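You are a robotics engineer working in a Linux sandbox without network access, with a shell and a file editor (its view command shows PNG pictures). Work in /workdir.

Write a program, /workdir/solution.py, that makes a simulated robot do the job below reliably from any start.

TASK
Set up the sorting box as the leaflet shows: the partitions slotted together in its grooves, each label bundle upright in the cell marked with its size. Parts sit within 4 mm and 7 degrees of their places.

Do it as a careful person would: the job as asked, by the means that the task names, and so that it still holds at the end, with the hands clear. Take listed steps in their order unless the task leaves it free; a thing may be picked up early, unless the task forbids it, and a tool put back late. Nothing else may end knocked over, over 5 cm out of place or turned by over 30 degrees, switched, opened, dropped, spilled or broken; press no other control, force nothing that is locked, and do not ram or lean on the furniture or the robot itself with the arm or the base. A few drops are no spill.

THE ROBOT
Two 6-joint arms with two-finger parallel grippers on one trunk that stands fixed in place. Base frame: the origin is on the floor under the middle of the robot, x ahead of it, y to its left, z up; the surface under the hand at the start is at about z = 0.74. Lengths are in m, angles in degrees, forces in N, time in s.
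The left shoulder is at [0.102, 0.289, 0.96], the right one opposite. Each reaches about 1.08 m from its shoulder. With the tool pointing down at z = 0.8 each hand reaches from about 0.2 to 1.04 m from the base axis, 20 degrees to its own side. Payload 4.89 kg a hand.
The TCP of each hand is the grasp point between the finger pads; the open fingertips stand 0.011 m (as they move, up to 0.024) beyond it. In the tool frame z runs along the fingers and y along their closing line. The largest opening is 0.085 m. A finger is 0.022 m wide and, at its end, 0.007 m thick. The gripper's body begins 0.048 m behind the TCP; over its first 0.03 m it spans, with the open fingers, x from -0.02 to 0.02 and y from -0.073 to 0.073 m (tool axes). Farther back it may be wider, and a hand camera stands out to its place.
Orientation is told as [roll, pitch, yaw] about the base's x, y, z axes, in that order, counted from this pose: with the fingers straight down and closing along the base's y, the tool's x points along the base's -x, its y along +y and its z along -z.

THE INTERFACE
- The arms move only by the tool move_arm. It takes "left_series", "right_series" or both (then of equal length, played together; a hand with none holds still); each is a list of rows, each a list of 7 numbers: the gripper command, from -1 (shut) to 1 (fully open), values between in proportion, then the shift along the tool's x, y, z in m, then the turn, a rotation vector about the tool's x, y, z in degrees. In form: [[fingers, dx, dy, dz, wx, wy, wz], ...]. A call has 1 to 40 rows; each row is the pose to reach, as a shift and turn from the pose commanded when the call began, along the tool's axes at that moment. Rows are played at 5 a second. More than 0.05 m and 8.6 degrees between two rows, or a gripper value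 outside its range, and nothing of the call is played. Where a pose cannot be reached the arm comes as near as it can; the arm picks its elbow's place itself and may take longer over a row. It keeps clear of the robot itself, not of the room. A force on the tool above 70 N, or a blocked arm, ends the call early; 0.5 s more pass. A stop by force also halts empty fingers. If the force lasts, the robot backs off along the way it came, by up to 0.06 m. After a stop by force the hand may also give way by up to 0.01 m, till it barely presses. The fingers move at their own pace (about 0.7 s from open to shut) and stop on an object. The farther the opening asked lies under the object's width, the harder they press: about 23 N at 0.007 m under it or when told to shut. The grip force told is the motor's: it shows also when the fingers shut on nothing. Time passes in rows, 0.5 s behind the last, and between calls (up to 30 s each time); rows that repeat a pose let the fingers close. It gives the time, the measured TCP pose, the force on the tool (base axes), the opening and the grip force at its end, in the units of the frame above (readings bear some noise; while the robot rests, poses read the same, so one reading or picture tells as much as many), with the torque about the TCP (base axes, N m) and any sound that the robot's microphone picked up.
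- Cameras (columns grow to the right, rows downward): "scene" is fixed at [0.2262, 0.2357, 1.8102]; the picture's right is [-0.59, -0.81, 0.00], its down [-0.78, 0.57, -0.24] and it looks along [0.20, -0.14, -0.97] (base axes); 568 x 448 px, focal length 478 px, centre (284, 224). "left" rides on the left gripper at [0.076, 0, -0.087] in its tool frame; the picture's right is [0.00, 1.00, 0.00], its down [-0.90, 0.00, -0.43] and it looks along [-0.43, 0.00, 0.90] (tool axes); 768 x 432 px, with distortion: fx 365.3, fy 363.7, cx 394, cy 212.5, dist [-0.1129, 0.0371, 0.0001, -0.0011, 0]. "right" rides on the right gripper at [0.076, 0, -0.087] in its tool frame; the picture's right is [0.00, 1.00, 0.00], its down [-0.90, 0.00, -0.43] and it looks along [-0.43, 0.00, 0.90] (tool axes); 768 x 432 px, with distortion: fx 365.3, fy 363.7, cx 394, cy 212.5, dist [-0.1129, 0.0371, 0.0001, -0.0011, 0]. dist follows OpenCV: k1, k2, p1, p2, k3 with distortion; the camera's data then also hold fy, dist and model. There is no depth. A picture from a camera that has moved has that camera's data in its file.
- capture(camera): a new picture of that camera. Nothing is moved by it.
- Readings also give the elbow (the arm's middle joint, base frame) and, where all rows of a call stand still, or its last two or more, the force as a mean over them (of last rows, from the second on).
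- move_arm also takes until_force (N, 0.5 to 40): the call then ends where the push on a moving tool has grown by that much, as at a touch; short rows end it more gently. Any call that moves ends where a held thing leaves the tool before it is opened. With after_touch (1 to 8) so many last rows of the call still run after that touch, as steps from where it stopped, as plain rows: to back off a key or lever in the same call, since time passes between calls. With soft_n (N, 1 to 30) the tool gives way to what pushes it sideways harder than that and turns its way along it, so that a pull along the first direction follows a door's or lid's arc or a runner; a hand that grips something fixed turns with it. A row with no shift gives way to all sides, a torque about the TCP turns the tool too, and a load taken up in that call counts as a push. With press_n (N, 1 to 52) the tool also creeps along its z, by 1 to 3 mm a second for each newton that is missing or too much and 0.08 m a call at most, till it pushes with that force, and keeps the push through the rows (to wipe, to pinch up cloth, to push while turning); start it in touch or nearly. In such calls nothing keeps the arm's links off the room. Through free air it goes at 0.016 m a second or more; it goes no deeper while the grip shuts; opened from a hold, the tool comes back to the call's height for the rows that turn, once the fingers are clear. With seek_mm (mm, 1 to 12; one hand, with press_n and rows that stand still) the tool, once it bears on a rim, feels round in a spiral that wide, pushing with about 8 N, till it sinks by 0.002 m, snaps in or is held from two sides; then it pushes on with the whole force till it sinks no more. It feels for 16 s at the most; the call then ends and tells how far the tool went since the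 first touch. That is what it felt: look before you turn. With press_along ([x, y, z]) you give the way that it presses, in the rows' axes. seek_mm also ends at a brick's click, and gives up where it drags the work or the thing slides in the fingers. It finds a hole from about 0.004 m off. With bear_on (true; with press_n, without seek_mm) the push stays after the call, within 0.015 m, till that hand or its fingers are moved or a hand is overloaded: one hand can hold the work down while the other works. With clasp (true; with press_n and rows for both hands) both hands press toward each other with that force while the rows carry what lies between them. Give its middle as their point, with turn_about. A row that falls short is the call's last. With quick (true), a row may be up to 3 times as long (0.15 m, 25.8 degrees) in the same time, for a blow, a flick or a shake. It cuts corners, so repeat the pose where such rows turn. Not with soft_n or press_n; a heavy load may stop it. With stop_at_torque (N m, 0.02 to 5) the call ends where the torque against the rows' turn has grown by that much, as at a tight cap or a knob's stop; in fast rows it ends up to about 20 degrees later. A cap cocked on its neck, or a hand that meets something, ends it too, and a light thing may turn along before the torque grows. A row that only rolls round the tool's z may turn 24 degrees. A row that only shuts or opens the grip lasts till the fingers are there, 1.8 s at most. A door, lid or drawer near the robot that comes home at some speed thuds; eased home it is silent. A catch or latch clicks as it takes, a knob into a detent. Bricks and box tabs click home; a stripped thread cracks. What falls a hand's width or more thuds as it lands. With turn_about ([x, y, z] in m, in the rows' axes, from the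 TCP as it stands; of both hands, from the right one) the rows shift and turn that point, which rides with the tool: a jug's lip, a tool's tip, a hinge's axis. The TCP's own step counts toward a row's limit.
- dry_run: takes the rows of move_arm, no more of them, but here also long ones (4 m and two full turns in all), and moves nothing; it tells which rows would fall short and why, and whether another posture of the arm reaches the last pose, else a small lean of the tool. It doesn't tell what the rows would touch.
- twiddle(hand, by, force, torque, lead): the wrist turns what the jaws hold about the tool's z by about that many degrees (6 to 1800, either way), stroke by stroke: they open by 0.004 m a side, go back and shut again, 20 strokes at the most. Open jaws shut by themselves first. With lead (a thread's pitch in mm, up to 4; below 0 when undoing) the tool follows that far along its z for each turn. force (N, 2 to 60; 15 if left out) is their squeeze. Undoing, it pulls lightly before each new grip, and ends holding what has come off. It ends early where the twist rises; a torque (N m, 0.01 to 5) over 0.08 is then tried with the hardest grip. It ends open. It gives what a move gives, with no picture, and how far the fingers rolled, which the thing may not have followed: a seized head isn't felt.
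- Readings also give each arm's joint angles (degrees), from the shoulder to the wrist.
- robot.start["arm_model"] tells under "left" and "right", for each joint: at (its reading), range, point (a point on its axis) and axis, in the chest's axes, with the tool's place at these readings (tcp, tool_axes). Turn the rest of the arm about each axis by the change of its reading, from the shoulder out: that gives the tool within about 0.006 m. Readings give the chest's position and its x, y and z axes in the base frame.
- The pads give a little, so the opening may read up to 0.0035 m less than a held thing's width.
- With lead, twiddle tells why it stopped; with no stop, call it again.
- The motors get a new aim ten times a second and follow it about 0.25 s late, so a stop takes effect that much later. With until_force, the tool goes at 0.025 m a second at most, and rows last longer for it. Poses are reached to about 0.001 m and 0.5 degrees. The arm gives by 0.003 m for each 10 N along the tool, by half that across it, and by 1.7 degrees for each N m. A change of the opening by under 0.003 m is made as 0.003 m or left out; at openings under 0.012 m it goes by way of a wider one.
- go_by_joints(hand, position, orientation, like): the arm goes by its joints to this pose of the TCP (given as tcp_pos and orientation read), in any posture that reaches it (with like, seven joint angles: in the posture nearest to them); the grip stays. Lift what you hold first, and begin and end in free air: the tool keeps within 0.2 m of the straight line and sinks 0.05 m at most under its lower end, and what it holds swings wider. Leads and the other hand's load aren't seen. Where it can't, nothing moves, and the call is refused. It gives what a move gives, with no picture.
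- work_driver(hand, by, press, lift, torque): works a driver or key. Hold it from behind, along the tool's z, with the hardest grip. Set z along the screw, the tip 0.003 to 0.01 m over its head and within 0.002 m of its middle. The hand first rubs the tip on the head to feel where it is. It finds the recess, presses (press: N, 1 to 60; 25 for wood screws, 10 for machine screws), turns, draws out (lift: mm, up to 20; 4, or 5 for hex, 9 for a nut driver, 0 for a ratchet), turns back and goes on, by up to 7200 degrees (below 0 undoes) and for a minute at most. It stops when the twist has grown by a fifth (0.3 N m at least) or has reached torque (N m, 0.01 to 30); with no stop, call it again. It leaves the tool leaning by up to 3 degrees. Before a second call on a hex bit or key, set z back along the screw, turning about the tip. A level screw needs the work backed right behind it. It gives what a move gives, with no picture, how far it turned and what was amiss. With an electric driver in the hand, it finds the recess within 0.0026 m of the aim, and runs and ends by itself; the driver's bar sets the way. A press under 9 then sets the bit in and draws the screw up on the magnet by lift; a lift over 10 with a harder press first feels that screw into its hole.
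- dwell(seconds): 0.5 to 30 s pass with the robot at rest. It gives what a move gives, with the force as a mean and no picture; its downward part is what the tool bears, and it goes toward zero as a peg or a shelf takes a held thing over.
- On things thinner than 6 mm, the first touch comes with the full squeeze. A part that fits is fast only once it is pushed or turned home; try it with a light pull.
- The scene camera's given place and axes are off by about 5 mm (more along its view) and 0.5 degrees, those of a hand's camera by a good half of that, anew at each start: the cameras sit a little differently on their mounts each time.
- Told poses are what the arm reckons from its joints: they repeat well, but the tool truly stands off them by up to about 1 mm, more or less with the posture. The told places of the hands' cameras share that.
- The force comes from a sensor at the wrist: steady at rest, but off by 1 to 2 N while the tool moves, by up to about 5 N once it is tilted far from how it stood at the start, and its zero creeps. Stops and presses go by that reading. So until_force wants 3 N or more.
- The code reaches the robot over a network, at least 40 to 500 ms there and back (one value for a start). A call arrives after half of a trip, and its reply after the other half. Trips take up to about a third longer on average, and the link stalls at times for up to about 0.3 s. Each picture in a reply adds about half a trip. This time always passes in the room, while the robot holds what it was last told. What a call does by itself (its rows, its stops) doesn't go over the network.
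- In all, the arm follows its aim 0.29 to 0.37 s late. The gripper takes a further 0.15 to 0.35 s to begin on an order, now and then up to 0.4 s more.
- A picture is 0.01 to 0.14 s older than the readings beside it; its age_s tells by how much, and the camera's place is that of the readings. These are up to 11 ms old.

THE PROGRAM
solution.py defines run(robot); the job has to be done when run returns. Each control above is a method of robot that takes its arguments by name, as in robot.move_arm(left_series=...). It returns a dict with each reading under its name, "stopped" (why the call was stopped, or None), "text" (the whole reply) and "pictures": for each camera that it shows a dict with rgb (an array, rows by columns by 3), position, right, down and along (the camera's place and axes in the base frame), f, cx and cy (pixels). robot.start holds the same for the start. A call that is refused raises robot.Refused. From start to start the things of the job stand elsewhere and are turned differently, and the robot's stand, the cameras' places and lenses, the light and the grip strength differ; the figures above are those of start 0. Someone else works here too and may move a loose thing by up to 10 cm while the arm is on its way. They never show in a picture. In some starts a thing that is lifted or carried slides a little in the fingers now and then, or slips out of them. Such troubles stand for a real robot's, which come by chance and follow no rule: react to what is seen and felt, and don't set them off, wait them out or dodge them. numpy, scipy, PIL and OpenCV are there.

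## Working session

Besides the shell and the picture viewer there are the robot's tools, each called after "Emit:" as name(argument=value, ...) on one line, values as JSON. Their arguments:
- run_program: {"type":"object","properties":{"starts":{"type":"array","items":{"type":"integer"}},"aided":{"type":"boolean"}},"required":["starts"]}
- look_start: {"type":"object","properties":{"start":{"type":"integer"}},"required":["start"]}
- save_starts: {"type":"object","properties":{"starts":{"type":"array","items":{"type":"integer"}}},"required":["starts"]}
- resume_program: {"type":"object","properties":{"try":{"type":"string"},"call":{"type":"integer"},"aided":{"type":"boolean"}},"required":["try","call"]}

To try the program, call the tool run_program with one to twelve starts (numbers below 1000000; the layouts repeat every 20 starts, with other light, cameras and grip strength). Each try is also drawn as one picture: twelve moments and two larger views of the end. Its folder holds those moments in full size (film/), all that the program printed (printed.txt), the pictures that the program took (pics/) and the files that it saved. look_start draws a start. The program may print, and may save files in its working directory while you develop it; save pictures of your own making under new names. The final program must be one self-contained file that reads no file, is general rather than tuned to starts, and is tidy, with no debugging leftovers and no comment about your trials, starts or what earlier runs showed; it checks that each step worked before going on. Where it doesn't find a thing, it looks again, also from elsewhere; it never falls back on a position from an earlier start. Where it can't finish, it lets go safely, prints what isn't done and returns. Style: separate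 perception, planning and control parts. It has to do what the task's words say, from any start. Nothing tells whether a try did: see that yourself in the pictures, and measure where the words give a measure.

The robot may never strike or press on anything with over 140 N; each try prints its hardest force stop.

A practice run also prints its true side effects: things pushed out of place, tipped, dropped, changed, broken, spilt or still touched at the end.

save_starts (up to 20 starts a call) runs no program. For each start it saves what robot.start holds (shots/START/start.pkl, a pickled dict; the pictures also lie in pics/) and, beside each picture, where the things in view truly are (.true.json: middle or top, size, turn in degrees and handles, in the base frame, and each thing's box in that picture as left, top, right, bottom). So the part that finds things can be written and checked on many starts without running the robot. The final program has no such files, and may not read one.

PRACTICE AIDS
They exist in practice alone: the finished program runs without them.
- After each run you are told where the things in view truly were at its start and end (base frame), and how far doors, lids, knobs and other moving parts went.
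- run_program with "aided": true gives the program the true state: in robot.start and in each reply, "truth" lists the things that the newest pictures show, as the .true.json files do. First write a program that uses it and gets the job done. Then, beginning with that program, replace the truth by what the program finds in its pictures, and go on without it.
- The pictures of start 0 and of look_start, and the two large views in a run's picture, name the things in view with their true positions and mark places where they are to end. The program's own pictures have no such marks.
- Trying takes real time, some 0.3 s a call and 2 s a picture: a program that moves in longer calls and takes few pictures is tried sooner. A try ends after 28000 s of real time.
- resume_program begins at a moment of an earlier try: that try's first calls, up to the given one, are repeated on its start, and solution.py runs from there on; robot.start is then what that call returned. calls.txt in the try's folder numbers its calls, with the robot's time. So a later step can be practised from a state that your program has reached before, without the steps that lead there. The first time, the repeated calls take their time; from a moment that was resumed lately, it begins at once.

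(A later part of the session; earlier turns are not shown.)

View /workdir/tmp/m12.png

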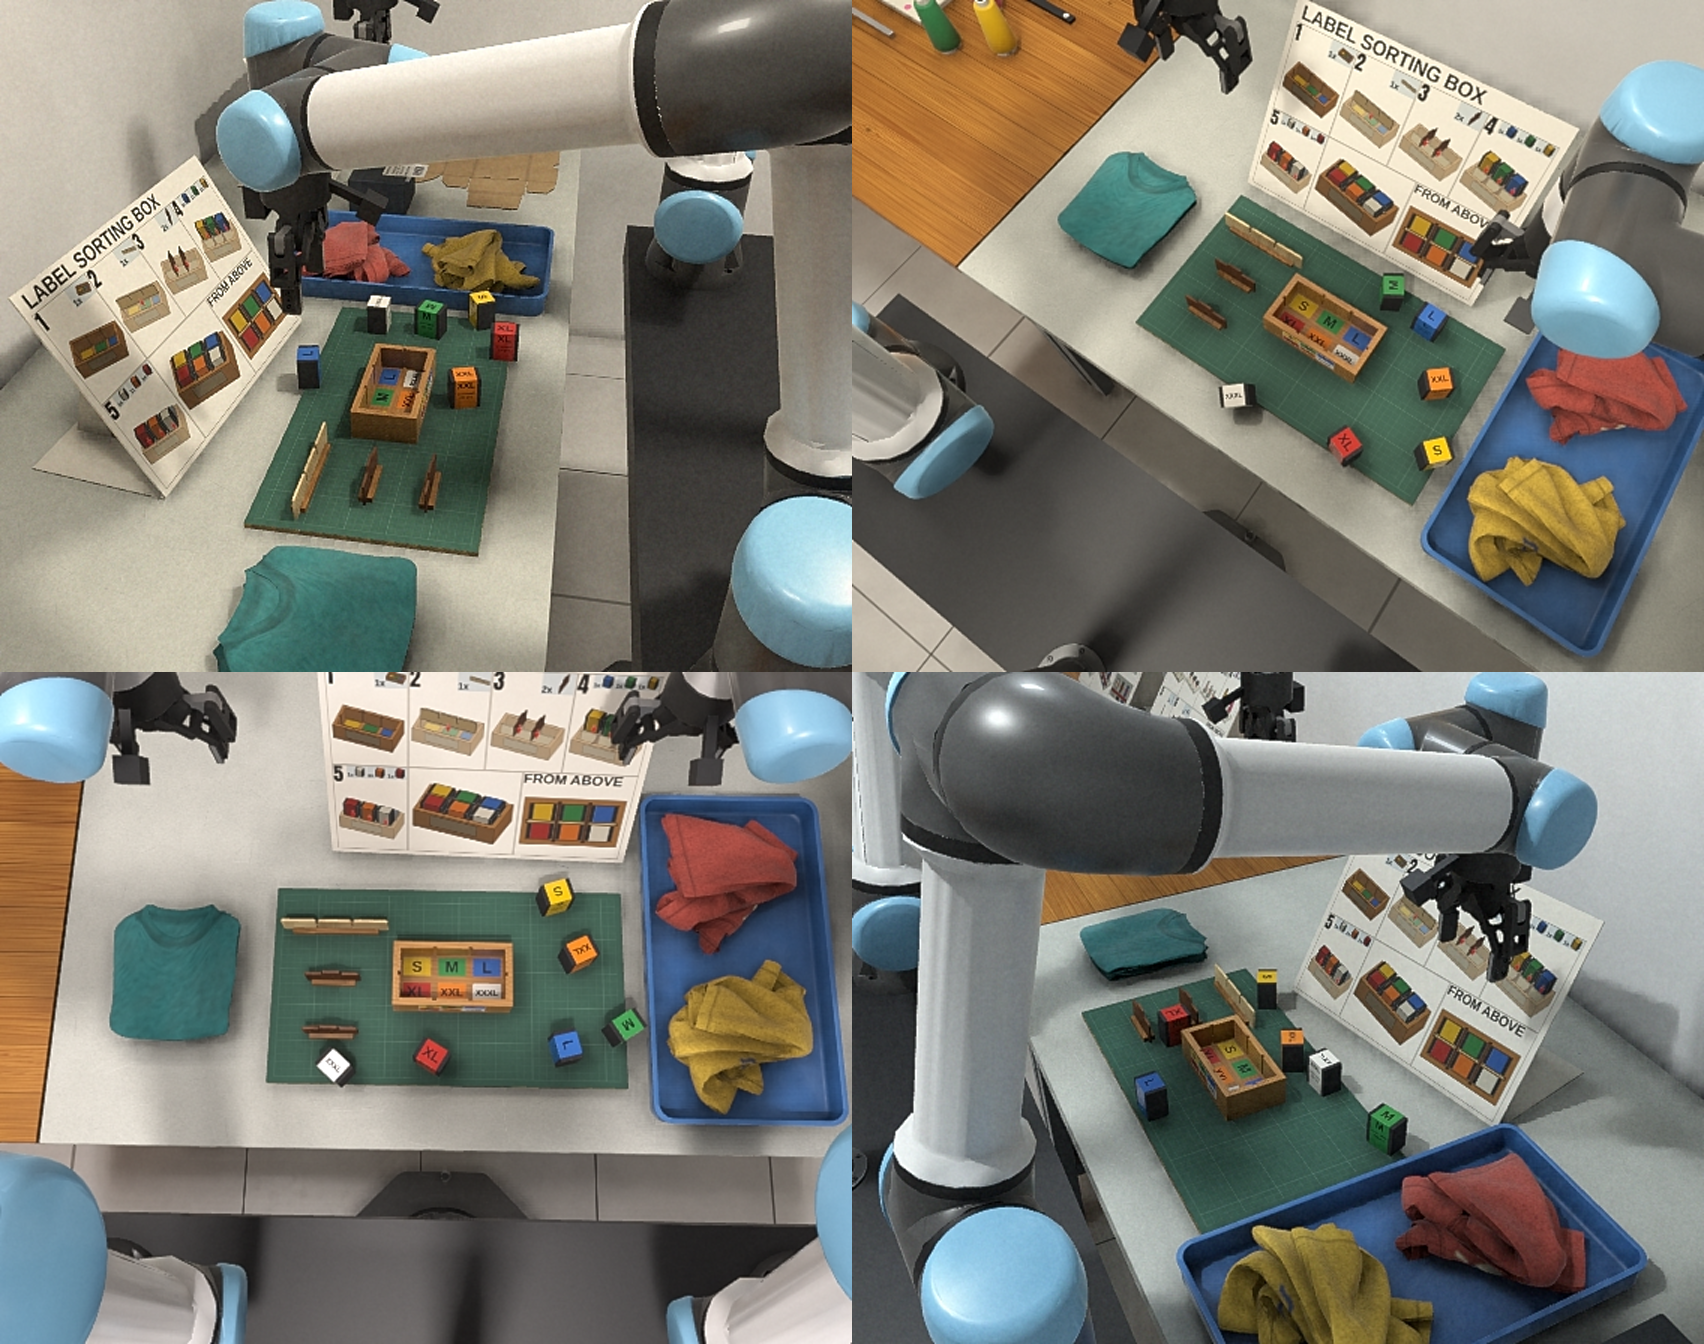

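```bash
cd /workdir; cat > dev/base.py <<'EOF'
import numpy as np, pickle
from scipy.spatial.transform import Rotation as Rot
R0=np.diag([-1.,1,-1])
def rpy(r=0,p=0,y=0): return Rot.from_euler('xyz',[r,p,y],degrees=True).as_matrix()@R0
class Arm:
    def __init__(s,robot,side):
        s.robot,s.side=robot,side; s.grip=1.0; s.upd(robot.start)
    def upd(s,r):
        s.r=r; s.p=np.array(r[s.side+'_tcp_pos'],float); s.R=rpy(*r[s.side+'_orientation'])
        s.F=np.array(r[s.side+'_contact_force']); s.op=r[s.side+'_opening']
    def go(s,p=None,R=None,grip=None,step=0.04,ang=8,hold=0,**kw):
        p=s.p if p is None else np.array(p,float); R=s.R if R is None else R
        if grip is not None: s.grip=grip
        d=s.R.T@(p-s.p); w=Rot.from_matrix(s.R.T@R).as_rotvec(degrees=True)
        n=int(max(1,np.ceil(np.linalg.norm(d)/step),np.ceil(np.linalg.norm(w)/ang)))
        rows=[[s.grip,*(d*k/n),*(w*k/n)] for k in range(1,n+1)]
        rows+= [rows[-1]]*hold
        r=s.robot.move_arm(**{s.side+'_series':[[float(v) for v in x] for x in rows]},**kw); s.upd(r)
        print(s.side,'go',p.round(4),'->',s.p,r[s.side+'_orientation'],'F',s.F,'op',s.op,'t',r['time'],r['stopped'],list(r.get('pictures',{}).keys()))
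        return r
    def look(s,cam,Rc_pitch,yaw=0,roll=0):
        R=rpy(roll,Rc_pitch,yaw); p=np.array(cam)-R@np.array([0.076,0,-0.087])
        return s.go(p,R,hold=2)
def truth(r,name): return [t for t in r['truth'] if t['name']==name]
EOF
cat dev/base.py > solution.py; cat >> solution.py <<'EOF'
def run(robot):
    print(robot.start['truth'] if 0 else '')
    b=np.array(truth(robot.start,'sorting box')[0]['centre'])
    L=Arm(robot,'left'); Rr=Arm(robot,'right')
    Rr.go([0.5,-0.4,1.1])
    r=L.go([0.5,0.3,1.05])
    print(r['text']); print(r.keys())
    L.look(b+[0,0,0.35],25)
    L.look(b+[0,0,0.20],25)
    L.look(b+[0,0,0.15],25)
    L.look(b+[-0.07,0,0.14],0)
    L.look(b+[-0.0,0.163,0.2],25)
    L.look(b+[-0.15,0.163,0.14],-15)
    L.look(b+[-0.05,0.163,0.16],0)
    L.look(b+[0,0.0,0.3],0)
    L.look(b+[0.05,0.1,0.28],-35)
    L.look(b+[0.05,-0.1,0.28],-35)
    L.look(b+[0.0,0.1,0.3],0,yaw=-90)
    L.look(b+[0.0,0.3,0.15],0,yaw=-90)
    L.look(b+[0.0,0.08,0.15],0,yaw=-90)
EOF
```

```text
(no output)
```

Emit:
run_program(starts=[0], aided=true)

```text
start 0: the program ran to its end; ended at 33 s after 15 calls; force stops 0; side effects: none; picture: runs/002_start0/film.png
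truly, at the start (base frame, m): long partition middle [0.505, 0.218, 0.766], turned -90.0 degrees; cross partition middle [0.43, 0.218, 0.77], turned -90.0 degrees; cross partition middle [0.355, 0.218, 0.77], turned -90.0 degrees; label bundle middle [0.554, 0.111, 0.773], turned -98.0 degrees; label bundle middle [0.53, 0.01, 0.773], turned -154.0 degrees; label bundle middle [0.534, -0.173, 0.773], turned -54.0 degrees; label bundle middle [0.322, 0.141, 0.773], turned 175.0 degrees; label bundle middle [0.273, -0.003, 0.77], turned -35.0 degrees; label bundle middle [0.319, -0.153, 0.773], turned 45.0 degrees; red t-shirt middle [0.585, -0.328, 0.767], its own corners (two of the hem, then the upper outer ends) [[0.674, -0.308, 0.746], [0.604, -0.249, 0.759], [0.53, -0.24, 0.755], [0.62, -0.429, 0.745]], the middle of its top edge [0.478, -0.295, 0.758], 24% lying open; folded teal t-shirt middle [0.435, 0.436, 0.77], turned -89.0 degrees; folded teal t-shirt middle [0.441, 0.441, 0.75], turned -91.0 degrees; sorting box leaflet middle [0.733, 0.048, 0.873], turned -100.0 degrees; shirt tray middle [0.47, -0.335, 0.76], turned -90.0 degrees; sorting box middle [0.43, 0.055, 0.772], turned -90.0 degrees; yellow t-shirt middle [0.36, -0.327, 0.766], its own corners (two of the hem, then the upper outer ends) [[0.416, -0.282, 0.76], [0.413, -0.314, 0.745], [0.357, -0.299, 0.745], [0.414, -0.431, 0.745]], the middle of its top edge [0.326, -0.343, 0.748], 23% lying open
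truly, at the end (base frame, m): cross partition middle [0.355, 0.218, 0.77], turned -90.0 degrees; label bundle middle [0.554, 0.111, 0.773], turned -98.0 degrees; label bundle middle [0.53, 0.01, 0.773], turned -154.0 degrees; label bundle middle [0.534, -0.173, 0.773], turned -54.0 degrees; label bundle middle [0.322, 0.141, 0.773], turned 175.0 degrees; label bundle middle [0.273, -0.003, 0.77], turned -35.0 degrees; label bundle middle [0.319, -0.153, 0.773], turned 45.0 degrees; sorting box middle [0.43, 0.055, 0.772], turned -90.0 degrees; sorting board middle [0.425, 0.06, 0.749], turned -90.0 degrees; sorting box leaflet middle [0.733, 0.048, 0.873], turned -100.0 degrees; red t-shirt middle [0.585, -0.328, 0.767], its own corners (two of the hem, then the upper outer ends) [[0.674, -0.308, 0.746], [0.604, -0.249, 0.759], [0.53, -0.24, 0.755], [0.62, -0.429, 0.745]], the middle of its top edge [0.478, -0.295, 0.758], 24% lying open; shirt tray middle [0.47, -0.335, 0.76], turned -90.0 degrees; yellow t-shirt middle [0.36, -0.327, 0.766], its own corners (two of the hem, then the upper outer ends) [[0.416, -0.282, 0.76], [0.413, -0.314, 0.745], [0.357, -0.299, 0.745], [0.414, -0.431, 0.745]], the middle of its top edge [0.326, -0.343, 0.748], 23% lying open; label feeder middle [0.576, -0.585, 0.777], turned -90.0 degrees; folded teal t-shirt middle [0.435, 0.436, 0.77], turned -89.0 degrees; folded teal t-shirt middle [0.441, 0.441, 0.75], turned -91.0 degrees
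9.6, 103.5, 90.1, -1.8]
left_elbow: [0.014, 0.412, 1.382]
right_tcp_pos: [0.4997, -0.4002, 1.0995]
right_orientation: [0.0, 0.1, 0.0]
right_contact_force: [-0.2, 0.4, -0.1]
right_ft_torque: [-0.08, -0.02, 0.0]
right_opening: 0.0853
right_grasp_force: 0.1
right_joint angles: [-15.1, -9.6, 0.0, 105.0, 95.4, 90.1, -15.1]
right_elbow: [-0.0058, -0.3951, 1.379]
left joints allow a turn about the tool's z of: [170.0, -170.0]
chest position: [-0.0001, -0.0002, 0.9601]
chest axes: [[1.0, 0.0, 0.0], [0.0, 1.0, 0.0], [0.0, 0.0, 1.0]]
dict_keys(['stopped', 'text', 'time', 'left_tcp_pos', 'left_orientation', 'left_contact_force', 'left_ft_torque', 'left_opening', 'left_grasp_force', 'left_joint angles', 'left_elbow', 'right_tcp_pos', 'right_orientation', 'right_contact_force', 'right_ft_torque', 'right_opening', 'right_grasp_force', 'right_joint angles', 'right_elbow', "left joints allow a turn about the tool's z of", 'chest position', 'chest axes', 'truth', 'pictures'])
left go [0.4621 0.055  1.011 ] -> [0.4627 0.0544 1.0119] [0.0, 25.1, -0.2] F [ 0.5  2.  -0.4] op 0.0853 t 6.6 None []
left go [0.4621 0.055  0.861 ] -> [0.4622 0.0552 0.8614] [-0.2, 25.0, 0.2] F [0.1 1.7 0.1] op 0.0853 t 8.6 None []
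left go [0.4621 0.055  0.811 ] -> [0.4624 0.055  0.8107] [-0.2, 25.1, -0.3] F [0.1 1.6 0.2] op 0.0853 t 10.1 None []
left go [0.436 0.055 0.825] -> [0.4355 0.0549 0.8258] [0.3, 0.1, 0.1] F [ 0.5  0.1 -0.3] op 0.0853 t 12.1 None []
left go [0.4621 0.218  0.861 ] -> [0.4621 0.2183 0.8606] [-0.1, 24.7, 0.2] F [ 0.3  1.2 -0.6] op 0.0853 t 14.2 None []
left go [0.3759 0.218  0.8476] -> [0.3757 0.218  0.8472] [0.1, -14.8, 0.0] F [ 0.3 -0.9  0.1] op 0.0853 t 16.4 None []
left go [0.456 0.218 0.845] -> [0.456  0.2181 0.8459] [-0.1, -0.1, -0.1] F [-0.3  0.  -0.4] op 0.0853 t 18.1 None []
left go [0.506 0.055 0.985] -> [0.5054 0.0545 0.9842] [-0.1, -0.1, -0.2] F [ 0.3  0.3 -0.2] op 0.0853 t 20.5 None []
left go [0.5922 0.155  1.0243] -> [0.5918 0.155  1.0251] [0.0, -34.8, 0.2] F [ 0.6 -1.3  0.5] op 0.0853 t 22.6 None []
left go [ 0.5922 -0.045   1.0243] -> [ 0.5925 -0.0451  1.0232] [0.1, -34.8, -0.2] F [ 0.6 -0.2  0.5] op 0.0853 t 24.9 None []
left go [0.43  0.079 0.985] -> [0.43   0.0792 0.9843] [0.1, 0.0, -89.8] F [0.5 0.  0. ] op 0.0853 t 28.5 None []
left go [0.43  0.279 0.835] -> [0.4309 0.279  0.8356] [0.2, 0.1, -90.3] F [ 0.2 -0.1  0.3] op 0.0853 t 31.0 None []
left go [0.43  0.059 0.835] -> [0.4304 0.0591 0.8344] [0.1, 0.0, -89.9] F [ 0.1  0.6 -0.2] op 0.0853 t 33.4 None []
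```

```bash
cd /workdir; python3 - <<'EOF'
s=open('dev/base.py').read()
s=s.replace("        return s.go(p,R,hold=2)\n","        s.go(p,R,hold=2); return s.robot.capture(camera=s.side)\n")
open('dev/base.py','w').write(s)
t=open('solution.py').read()
t=s+t[t.index('def run(robot)'):]
t=t.replace("print(r['text']); print(r.keys())","")
open('solution.py','w').write(t)
EOF
ls runs/002_start0; cat runs/002_start0/calls.txt
```

```text
calls.txt
film
film.png
pics
printed.txt
solution.py
1 2.1 s move_arm
2 4.1 s move_arm
3 6.6 s move_arm
4 8.6 s move_arm
5 10.1 s move_arm
6 12.1 s move_arm
7 14.2 s move_arm
8 16.4 s move_arm
9 18.1 s move_arm
10 20.5 s move_arm
11 22.6 s move_arm
12 24.9 s move_arm
13 28.5 s move_arm
14 31.0 s move_arm
15 33.4 s move_arm
```

Emit:
run_program(starts=[0], aided=true)

```text
start 0: the program ran to its end; ended at 34 s after 28 calls; force stops 0; side effects: none; picture: runs/003_start0/film.png
truly, at the start (base frame, m): long partition middle [0.505, 0.218, 0.766], turned -90.0 degrees; cross partition middle [0.43, 0.218, 0.77], turned -90.0 degrees; cross partition middle [0.355, 0.218, 0.77], turned -90.0 degrees; label bundle middle [0.554, 0.111, 0.773], turned -98.0 degrees; label bundle middle [0.53, 0.01, 0.773], turned -154.0 degrees; label bundle middle [0.534, -0.173, 0.773], turned -54.0 degrees; label bundle middle [0.322, 0.141, 0.773], turned 175.0 degrees; label bundle middle [0.273, -0.003, 0.77], turned -35.0 degrees; label bundle middle [0.319, -0.153, 0.773], turned 45.0 degrees; red t-shirt middle [0.585, -0.328, 0.767], its own corners (two of the hem, then the upper outer ends) [[0.674, -0.308, 0.746], [0.604, -0.249, 0.759], [0.53, -0.24, 0.755], [0.62, -0.429, 0.745]], the middle of its top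 edge [0.478, -0.295, 0.758], 24% lying open; folded teal t-shirt middle [0.435, 0.436, 0.77], turned -89.0 degrees; folded teal t-shirt middle [0.441, 0.441, 0.75], turned -91.0 degrees; sorting box leaflet middle [0.733, 0.048, 0.873], turned -100.0 degrees; shirt tray middle [0.47, -0.335, 0.76], turned -90.0 degrees; sorting box middle [0.43, 0.055, 0.772], turned -90.0 degrees; yellow t-shirt middle [0.36, -0.327, 0.766], its own corners (two of the hem, then the upper outer ends) [[0.416, -0.282, 0.76], [0.413, -0.314, 0.745], [0.357, -0.299, 0.745], [0.414, -0.431, 0.745]], the middle of its top edge [0.326, -0.343, 0.748], 23% lying open
truly, at the end (base frame, m): long partition middle [0.505, 0.218, 0.766], turned -90.0 degrees; cross partition middle [0.355, 0.218, 0.77], turned -90.0 degrees; label bundle middle [0.554, 0.111, 0.773], turned -98.0 degrees; label bundle middle [0.53, 0.01, 0.773], turned -154.0 degrees; label bundle middle [0.534, -0.173, 0.773], turned -54.0 degrees; label bundle middle [0.322, 0.141, 0.773], turned 175.0 degrees; label bundle middle [0.273, -0.003, 0.77], turned -35.0 degrees; label bundle middle [0.319, -0.153, 0.773], turned 45.0 degrees; sorting box middle [0.43, 0.055, 0.772], turned -90.0 degrees; sorting board middle [0.425, 0.06, 0.749], turned -90.0 degrees; sorting box leaflet middle [0.733, 0.048, 0.873], turned -100.0 degrees; red t-shirt middle [0.585, -0.328, 0.767], its own corners (two of the hem, then the upper outer ends) [[0.674, -0.308, 0.746], [0.604, -0.249, 0.759], [0.53, -0.24, 0.755], [0.62, -0.429, 0.745]], the middle of its top edge [0.478, -0.295, 0.758], 24% lying open; shirt tray middle [0.47, -0.335, 0.76], turned -90.0 degrees; yellow t-shirt middle [0.36, -0.327, 0.766], its own corners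 (two of the hem, then the upper outer ends) [[0.416, -0.282, 0.76], [0.413, -0.314, 0.745], [0.357, -0.299, 0.745], [0.414, -0.431, 0.745]], the middle of its top edge [0.326, -0.343, 0.748], 23% lying open; label feeder middle [0.576, -0.585, 0.777], turned -90.0 degrees; folded teal t-shirt middle [0.435, 0.436, 0.77], turned -89.0 degrees

right go [ 0.5 -0.4  1.1] -> [ 0.4994 -0.4005  1.0996] [0.1, 0.0, 0.0] F [-0.1  0.2 -0.1] op 0.0853 t 2.1 None []
left go [0.5  0.3  1.05] -> [0.4992 0.3    1.0497] [0.1, -0.1, 0.0] F [ 0.4  0.7 -0.1] op 0.0853 t 4.1 None []
left go [0.4621 0.055  1.011 ] -> [0.4627 0.0544 1.0119] [0.0, 25.1, -0.2] F [ 0.5  2.  -0.4] op 0.0853 t 6.6 None []
left go [0.4621 0.055  0.861 ] -> [0.4623 0.0551 0.8614] [-0.2, 25.0, 0.2] F [0.1 1.5 0.4] op 0.0853 t 8.7 None []
left go [0.4621 0.055  0.811 ] -> [0.4619 0.0555 0.8107] [-0.2, 25.1, -0.3] F [ 0.6  1.7 -0.3] op 0.0853 t 10.3 None []
left go [0.436 0.055 0.825] -> [0.436  0.0549 0.8254] [0.4, 0.0, 0.1] F [ 0.5  0.1 -0.3] op 0.0853 t 12.4 None []
left go [0.4621 0.218  0.861 ] -> [0.4619 0.2181 0.8604] [-0.2, 24.9, 0.1] F [ 0.2  1.3 -0.4] op 0.0853 t 14.6 None []
left go [0.3759 0.218  0.8476] -> [0.3762 0.2181 0.8475] [-0.1, -14.8, -0.3] F [ 0.8 -0.9  0.4] op 0.0853 t 16.9 None []
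left go [0.456 0.218 0.845] -> [0.4563 0.2184 0.8449] [0.0, 0.0, 0.2] F [-0.2 -0.2 -0.2] op 0.0853 t 18.5 None []
left go [0.506 0.055 0.985] -> [0.5044 0.0545 0.9849] [0.0, 0.0, 0.2] F [ 0.5  0.6 -0.1] op 0.0853 t 21.0 None []
left go [0.5922 0.155  1.0243] -> [0.5928 0.1547 1.025 ] [0.0, -35.0, -0.4] F [ 0.3 -1.4  0.8] op 0.0853 t 23.2 None []
left go [ 0.5922 -0.045   1.0243] -> [ 0.593  -0.0455  1.0238] [0.4, -35.2, -0.2] F [ 0.6 -0.4  0.7] op 0.0853 t 25.4 None []
left go [0.43  0.079 0.985] -> [0.4294 0.0785 0.9848] [0.1, -0.4, -90.0] F [ 1.1 -0.3 -0.2] op 0.0853 t 29.1 None []
left go [0.43  0.279 0.835] -> [0.4289 0.2796 0.8358] [-0.2, 0.2, -90.0] F [ 0.5 -0.2  0. ] op 0.0853 t 31.7 None []
left go [0.43  0.059 0.835] -> [0.4307 0.0591 0.8352] [0.0, 0.0, -90.0] F [-0.1 -0.1  0. ] op 0.0853 t 34.2 None []
```

```bash
cd /workdir; ls runs/003_start0/pics; cat > dev/mont.py <<'EOF'
import sys,cv2,numpy as np
# usage: mont.py out cols scale rot files...
out,cols,sc,rot=sys.argv[1],int(sys.argv[2]),float(sys.argv[3]),int(sys.argv[4])
ims=[]
for f in sys.argv[5:]:
    im=cv2.imread(f)
    if rot: im=im[::-1,::-1].copy()
    im=cv2.resize(im,None,fx=sc,fy=sc,interpolation=cv2.INTER_CUBIC if sc>1 else cv2.INTER_AREA)
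    cv2.putText(im,'/'.join(f.split('/')[-3:]).replace('/pics',''),(4,14),0,0.45,(255,0,255),1)
    ims.append(im)
h=max(i.shape[0] for i in ims); w=max(i.shape[1] for i in ims)
ims=[cv2.copyMakeBorder(i,0,h-i.shape[0],0,w-i.shape[1],0) for i in ims]
while len(ims)%cols: ims.append(np.zeros_like(ims[0]))
cv2.imwrite(out,np.vstack([np.hstack(ims[i:i+cols]) for i in range(0,len(ims),cols)]))
EOF
F=($(ls runs/003_start0/pics/*left.png)); echo ${#F[@]}; python3 dev/mont.py tmp/a.png 2 1.2 1 ${F[@]:1:6};  python3 dev/mont.py tmp/b.png 2 1.2 1 ${F[@]:7:7}
```

```text
000_left.json
000_left.png
000_right.json
000_right.png
000_scene.json
000_scene.png
005_left.json
005_left.png
007_left.json
007_left.png
009_left.json
009_left.png
012_left.json
012_left.png
014_left.json
014_left.png
016_left.json
016_left.png
019_left.json
019_left.png
021_left.json
021_left.png
023_left.json
023_left.png
026_left.json
026_left.png
028_left.json
028_left.png
031_left.json
031_left.png
033_left.json
033_left.png
14
```

View /workdir/tmp/a.png

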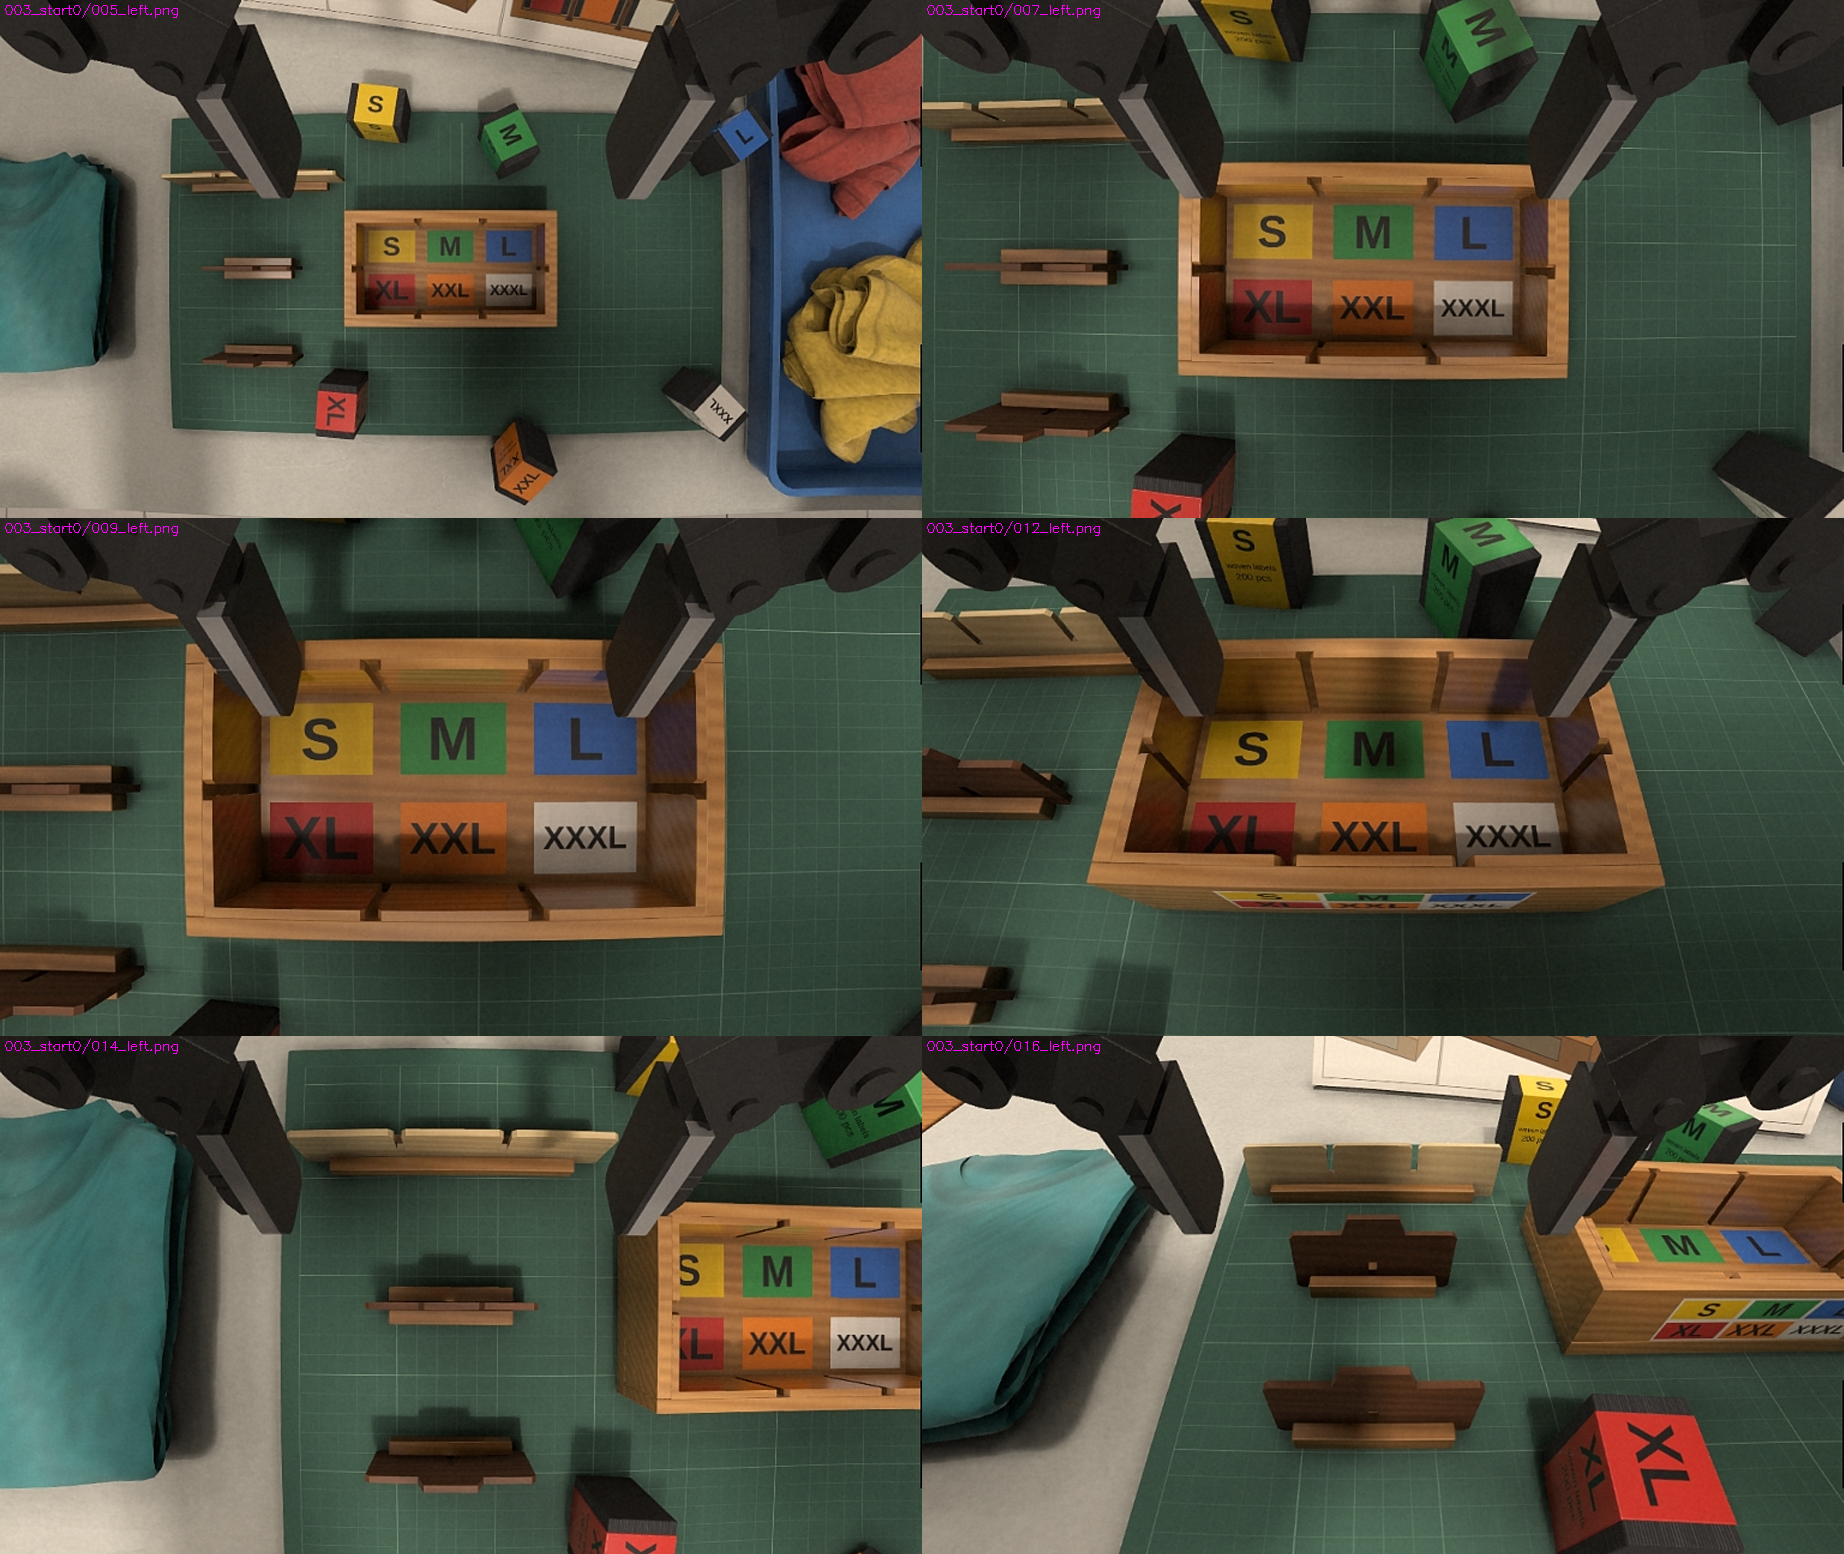

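View /workdir/tmp/b.png

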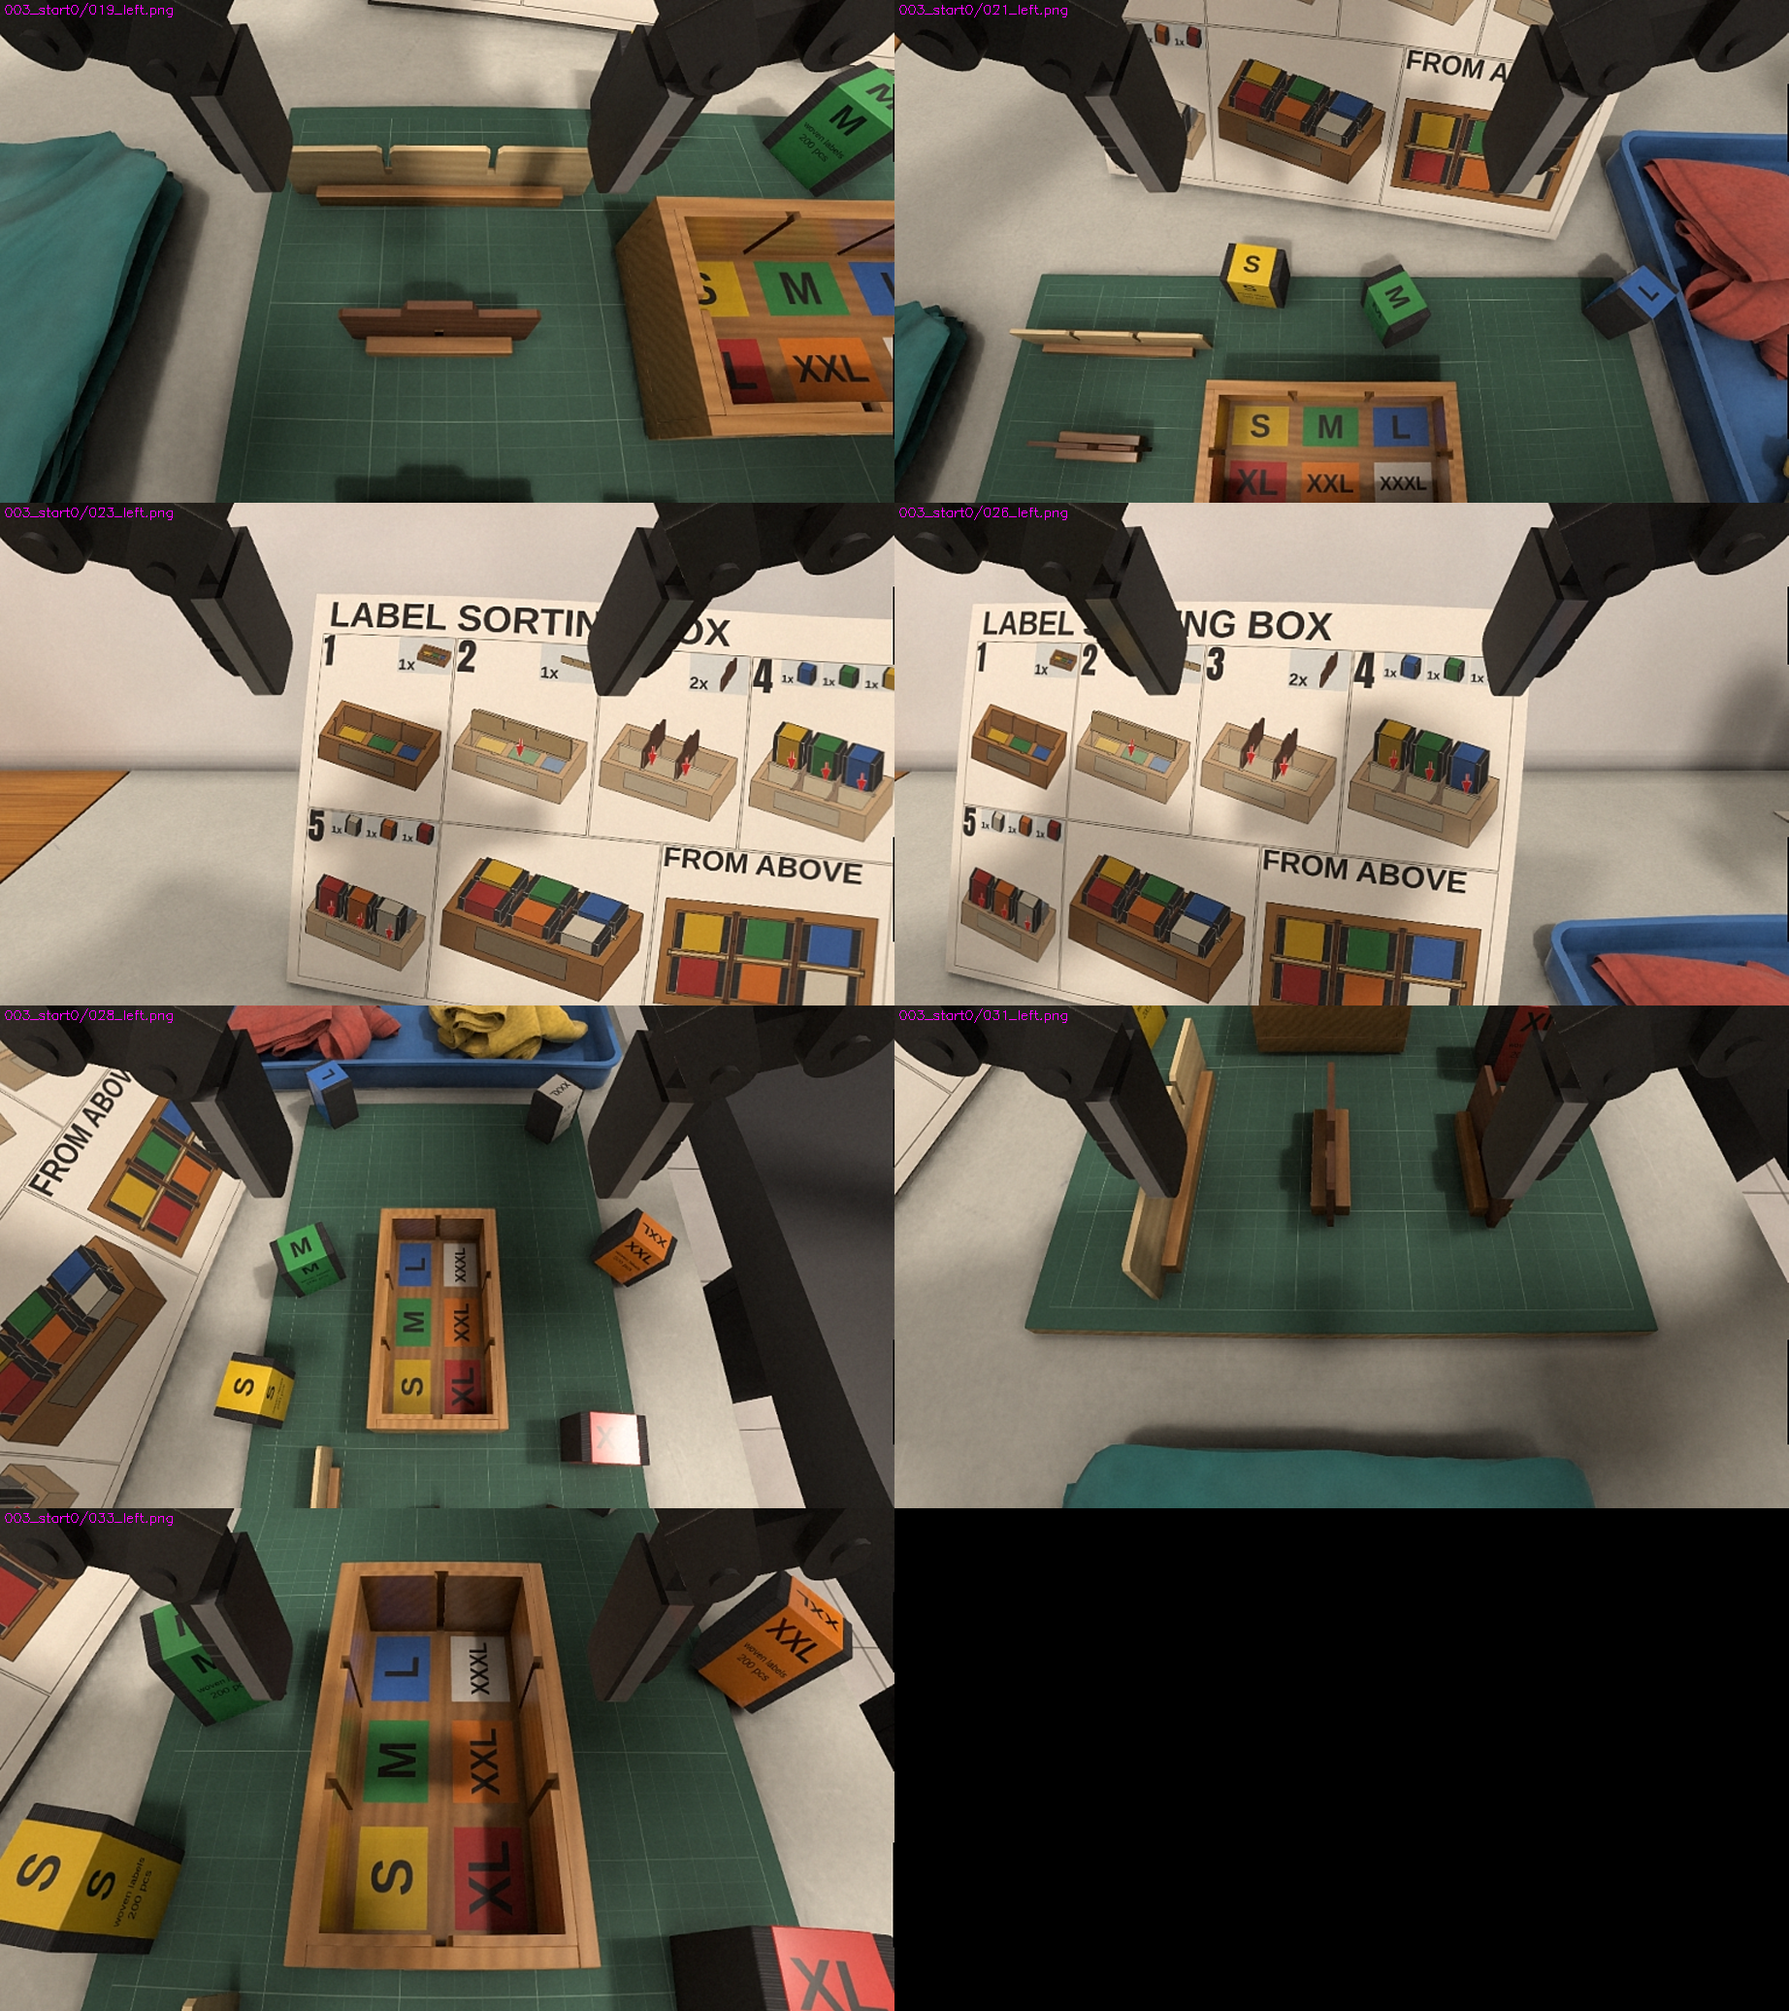

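```bash
cd /workdir; cat > dev/vis.py <<'EOF'
import numpy as np, cv2, json, glob
from scipy.spatial.transform import Rotation as Rot
def load(path):
    d=json.load(open(path.replace('.png','.json'))); d={k:(np.array(v) if isinstance(v,list) else v) for k,v in d.items()}
    d['rgb']=cv2.imread(path)[:,:,::-1].copy(); return d
def proj(d,P,corr=None):
    R=np.array([d['right'],d['down'],d['along']]); U,_,V=np.linalg.svd(R); R=U@V
    q=(P-d['position'])@R.T
    if corr is not None: q=(q-corr[:3])@Rot.from_rotvec(corr[3:]).as_matrix()
    x,y=q[...,0]/q[...,2],q[...,1]/q[...,2]
    if 'dist' in d:
        k1,k2,p1,p2,k3=d['dist']; r2=x*x+y*y; g=1+k1*r2+k2*r2**2+k3*r2**3
        x,y=x*g+2*p1*x*y+p2*(r2+2*x*x), y*g+p1*(r2+2*y*y)+2*p2*x*y
    return np.stack([d['f']*x+d['cx'],d.get('fy',d['f'])*y+d['cy']],-1)
def rect(d,o,u,v,w,h,res,corr=None,grid=0.01,gain=1.0):
    a=np.arange(-w/2,w/2+1e-9,res); b=np.arange(-h/2,h/2+1e-9,res)
    P=np.array(o)+a[None,:,None]*np.array(u)+b[:,None,None]*np.array(v)
    uv=proj(d,P,corr).astype(np.float32)
    im=cv2.remap(d['rgb'][:,:,::-1].copy(),uv[...,0],uv[...,1],cv2.INTER_CUBIC)
    if gain!=1: im=(255*(im/255.)**(1/gain)).astype(np.uint8)
    if grid:
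        for k in np.arange(-np.floor(w/2/grid),np.floor(w/2/grid)+1):
            x=int(round((k*grid+w/2)/res)); 
            for m in np.arange(-np.floor(h/2/grid),np.floor(h/2/grid)+1):
                y=int(round((m*grid+h/2)/res)); cv2.drawMarker(im,(x,y),(255,255,0),cv2.MARKER_CROSS,5,1)
                if k==0: cv2.putText(im,'%d'%round(m*grid*1000),(2,y+4),0,0.4,(255,255,255),1)
            cv2.putText(im,'%d'%round(k*grid*1000),(x-8,12),0,0.4,(255,255,255),1)
    return im
EOF
python3 - <<'EOF'
import sys; sys.path.insert(0,'dev')
from vis import *
d=load('runs/003_start0/pics/009_left.png')
a=rect(d,[0.43,0.055,0.795],[0,-1,0],[-1,0,0],0.18,0.1,0.0001,gain=1.3)
cv2.imwrite('tmp/a.png',a)
EOF
```

```text
(no output)
```

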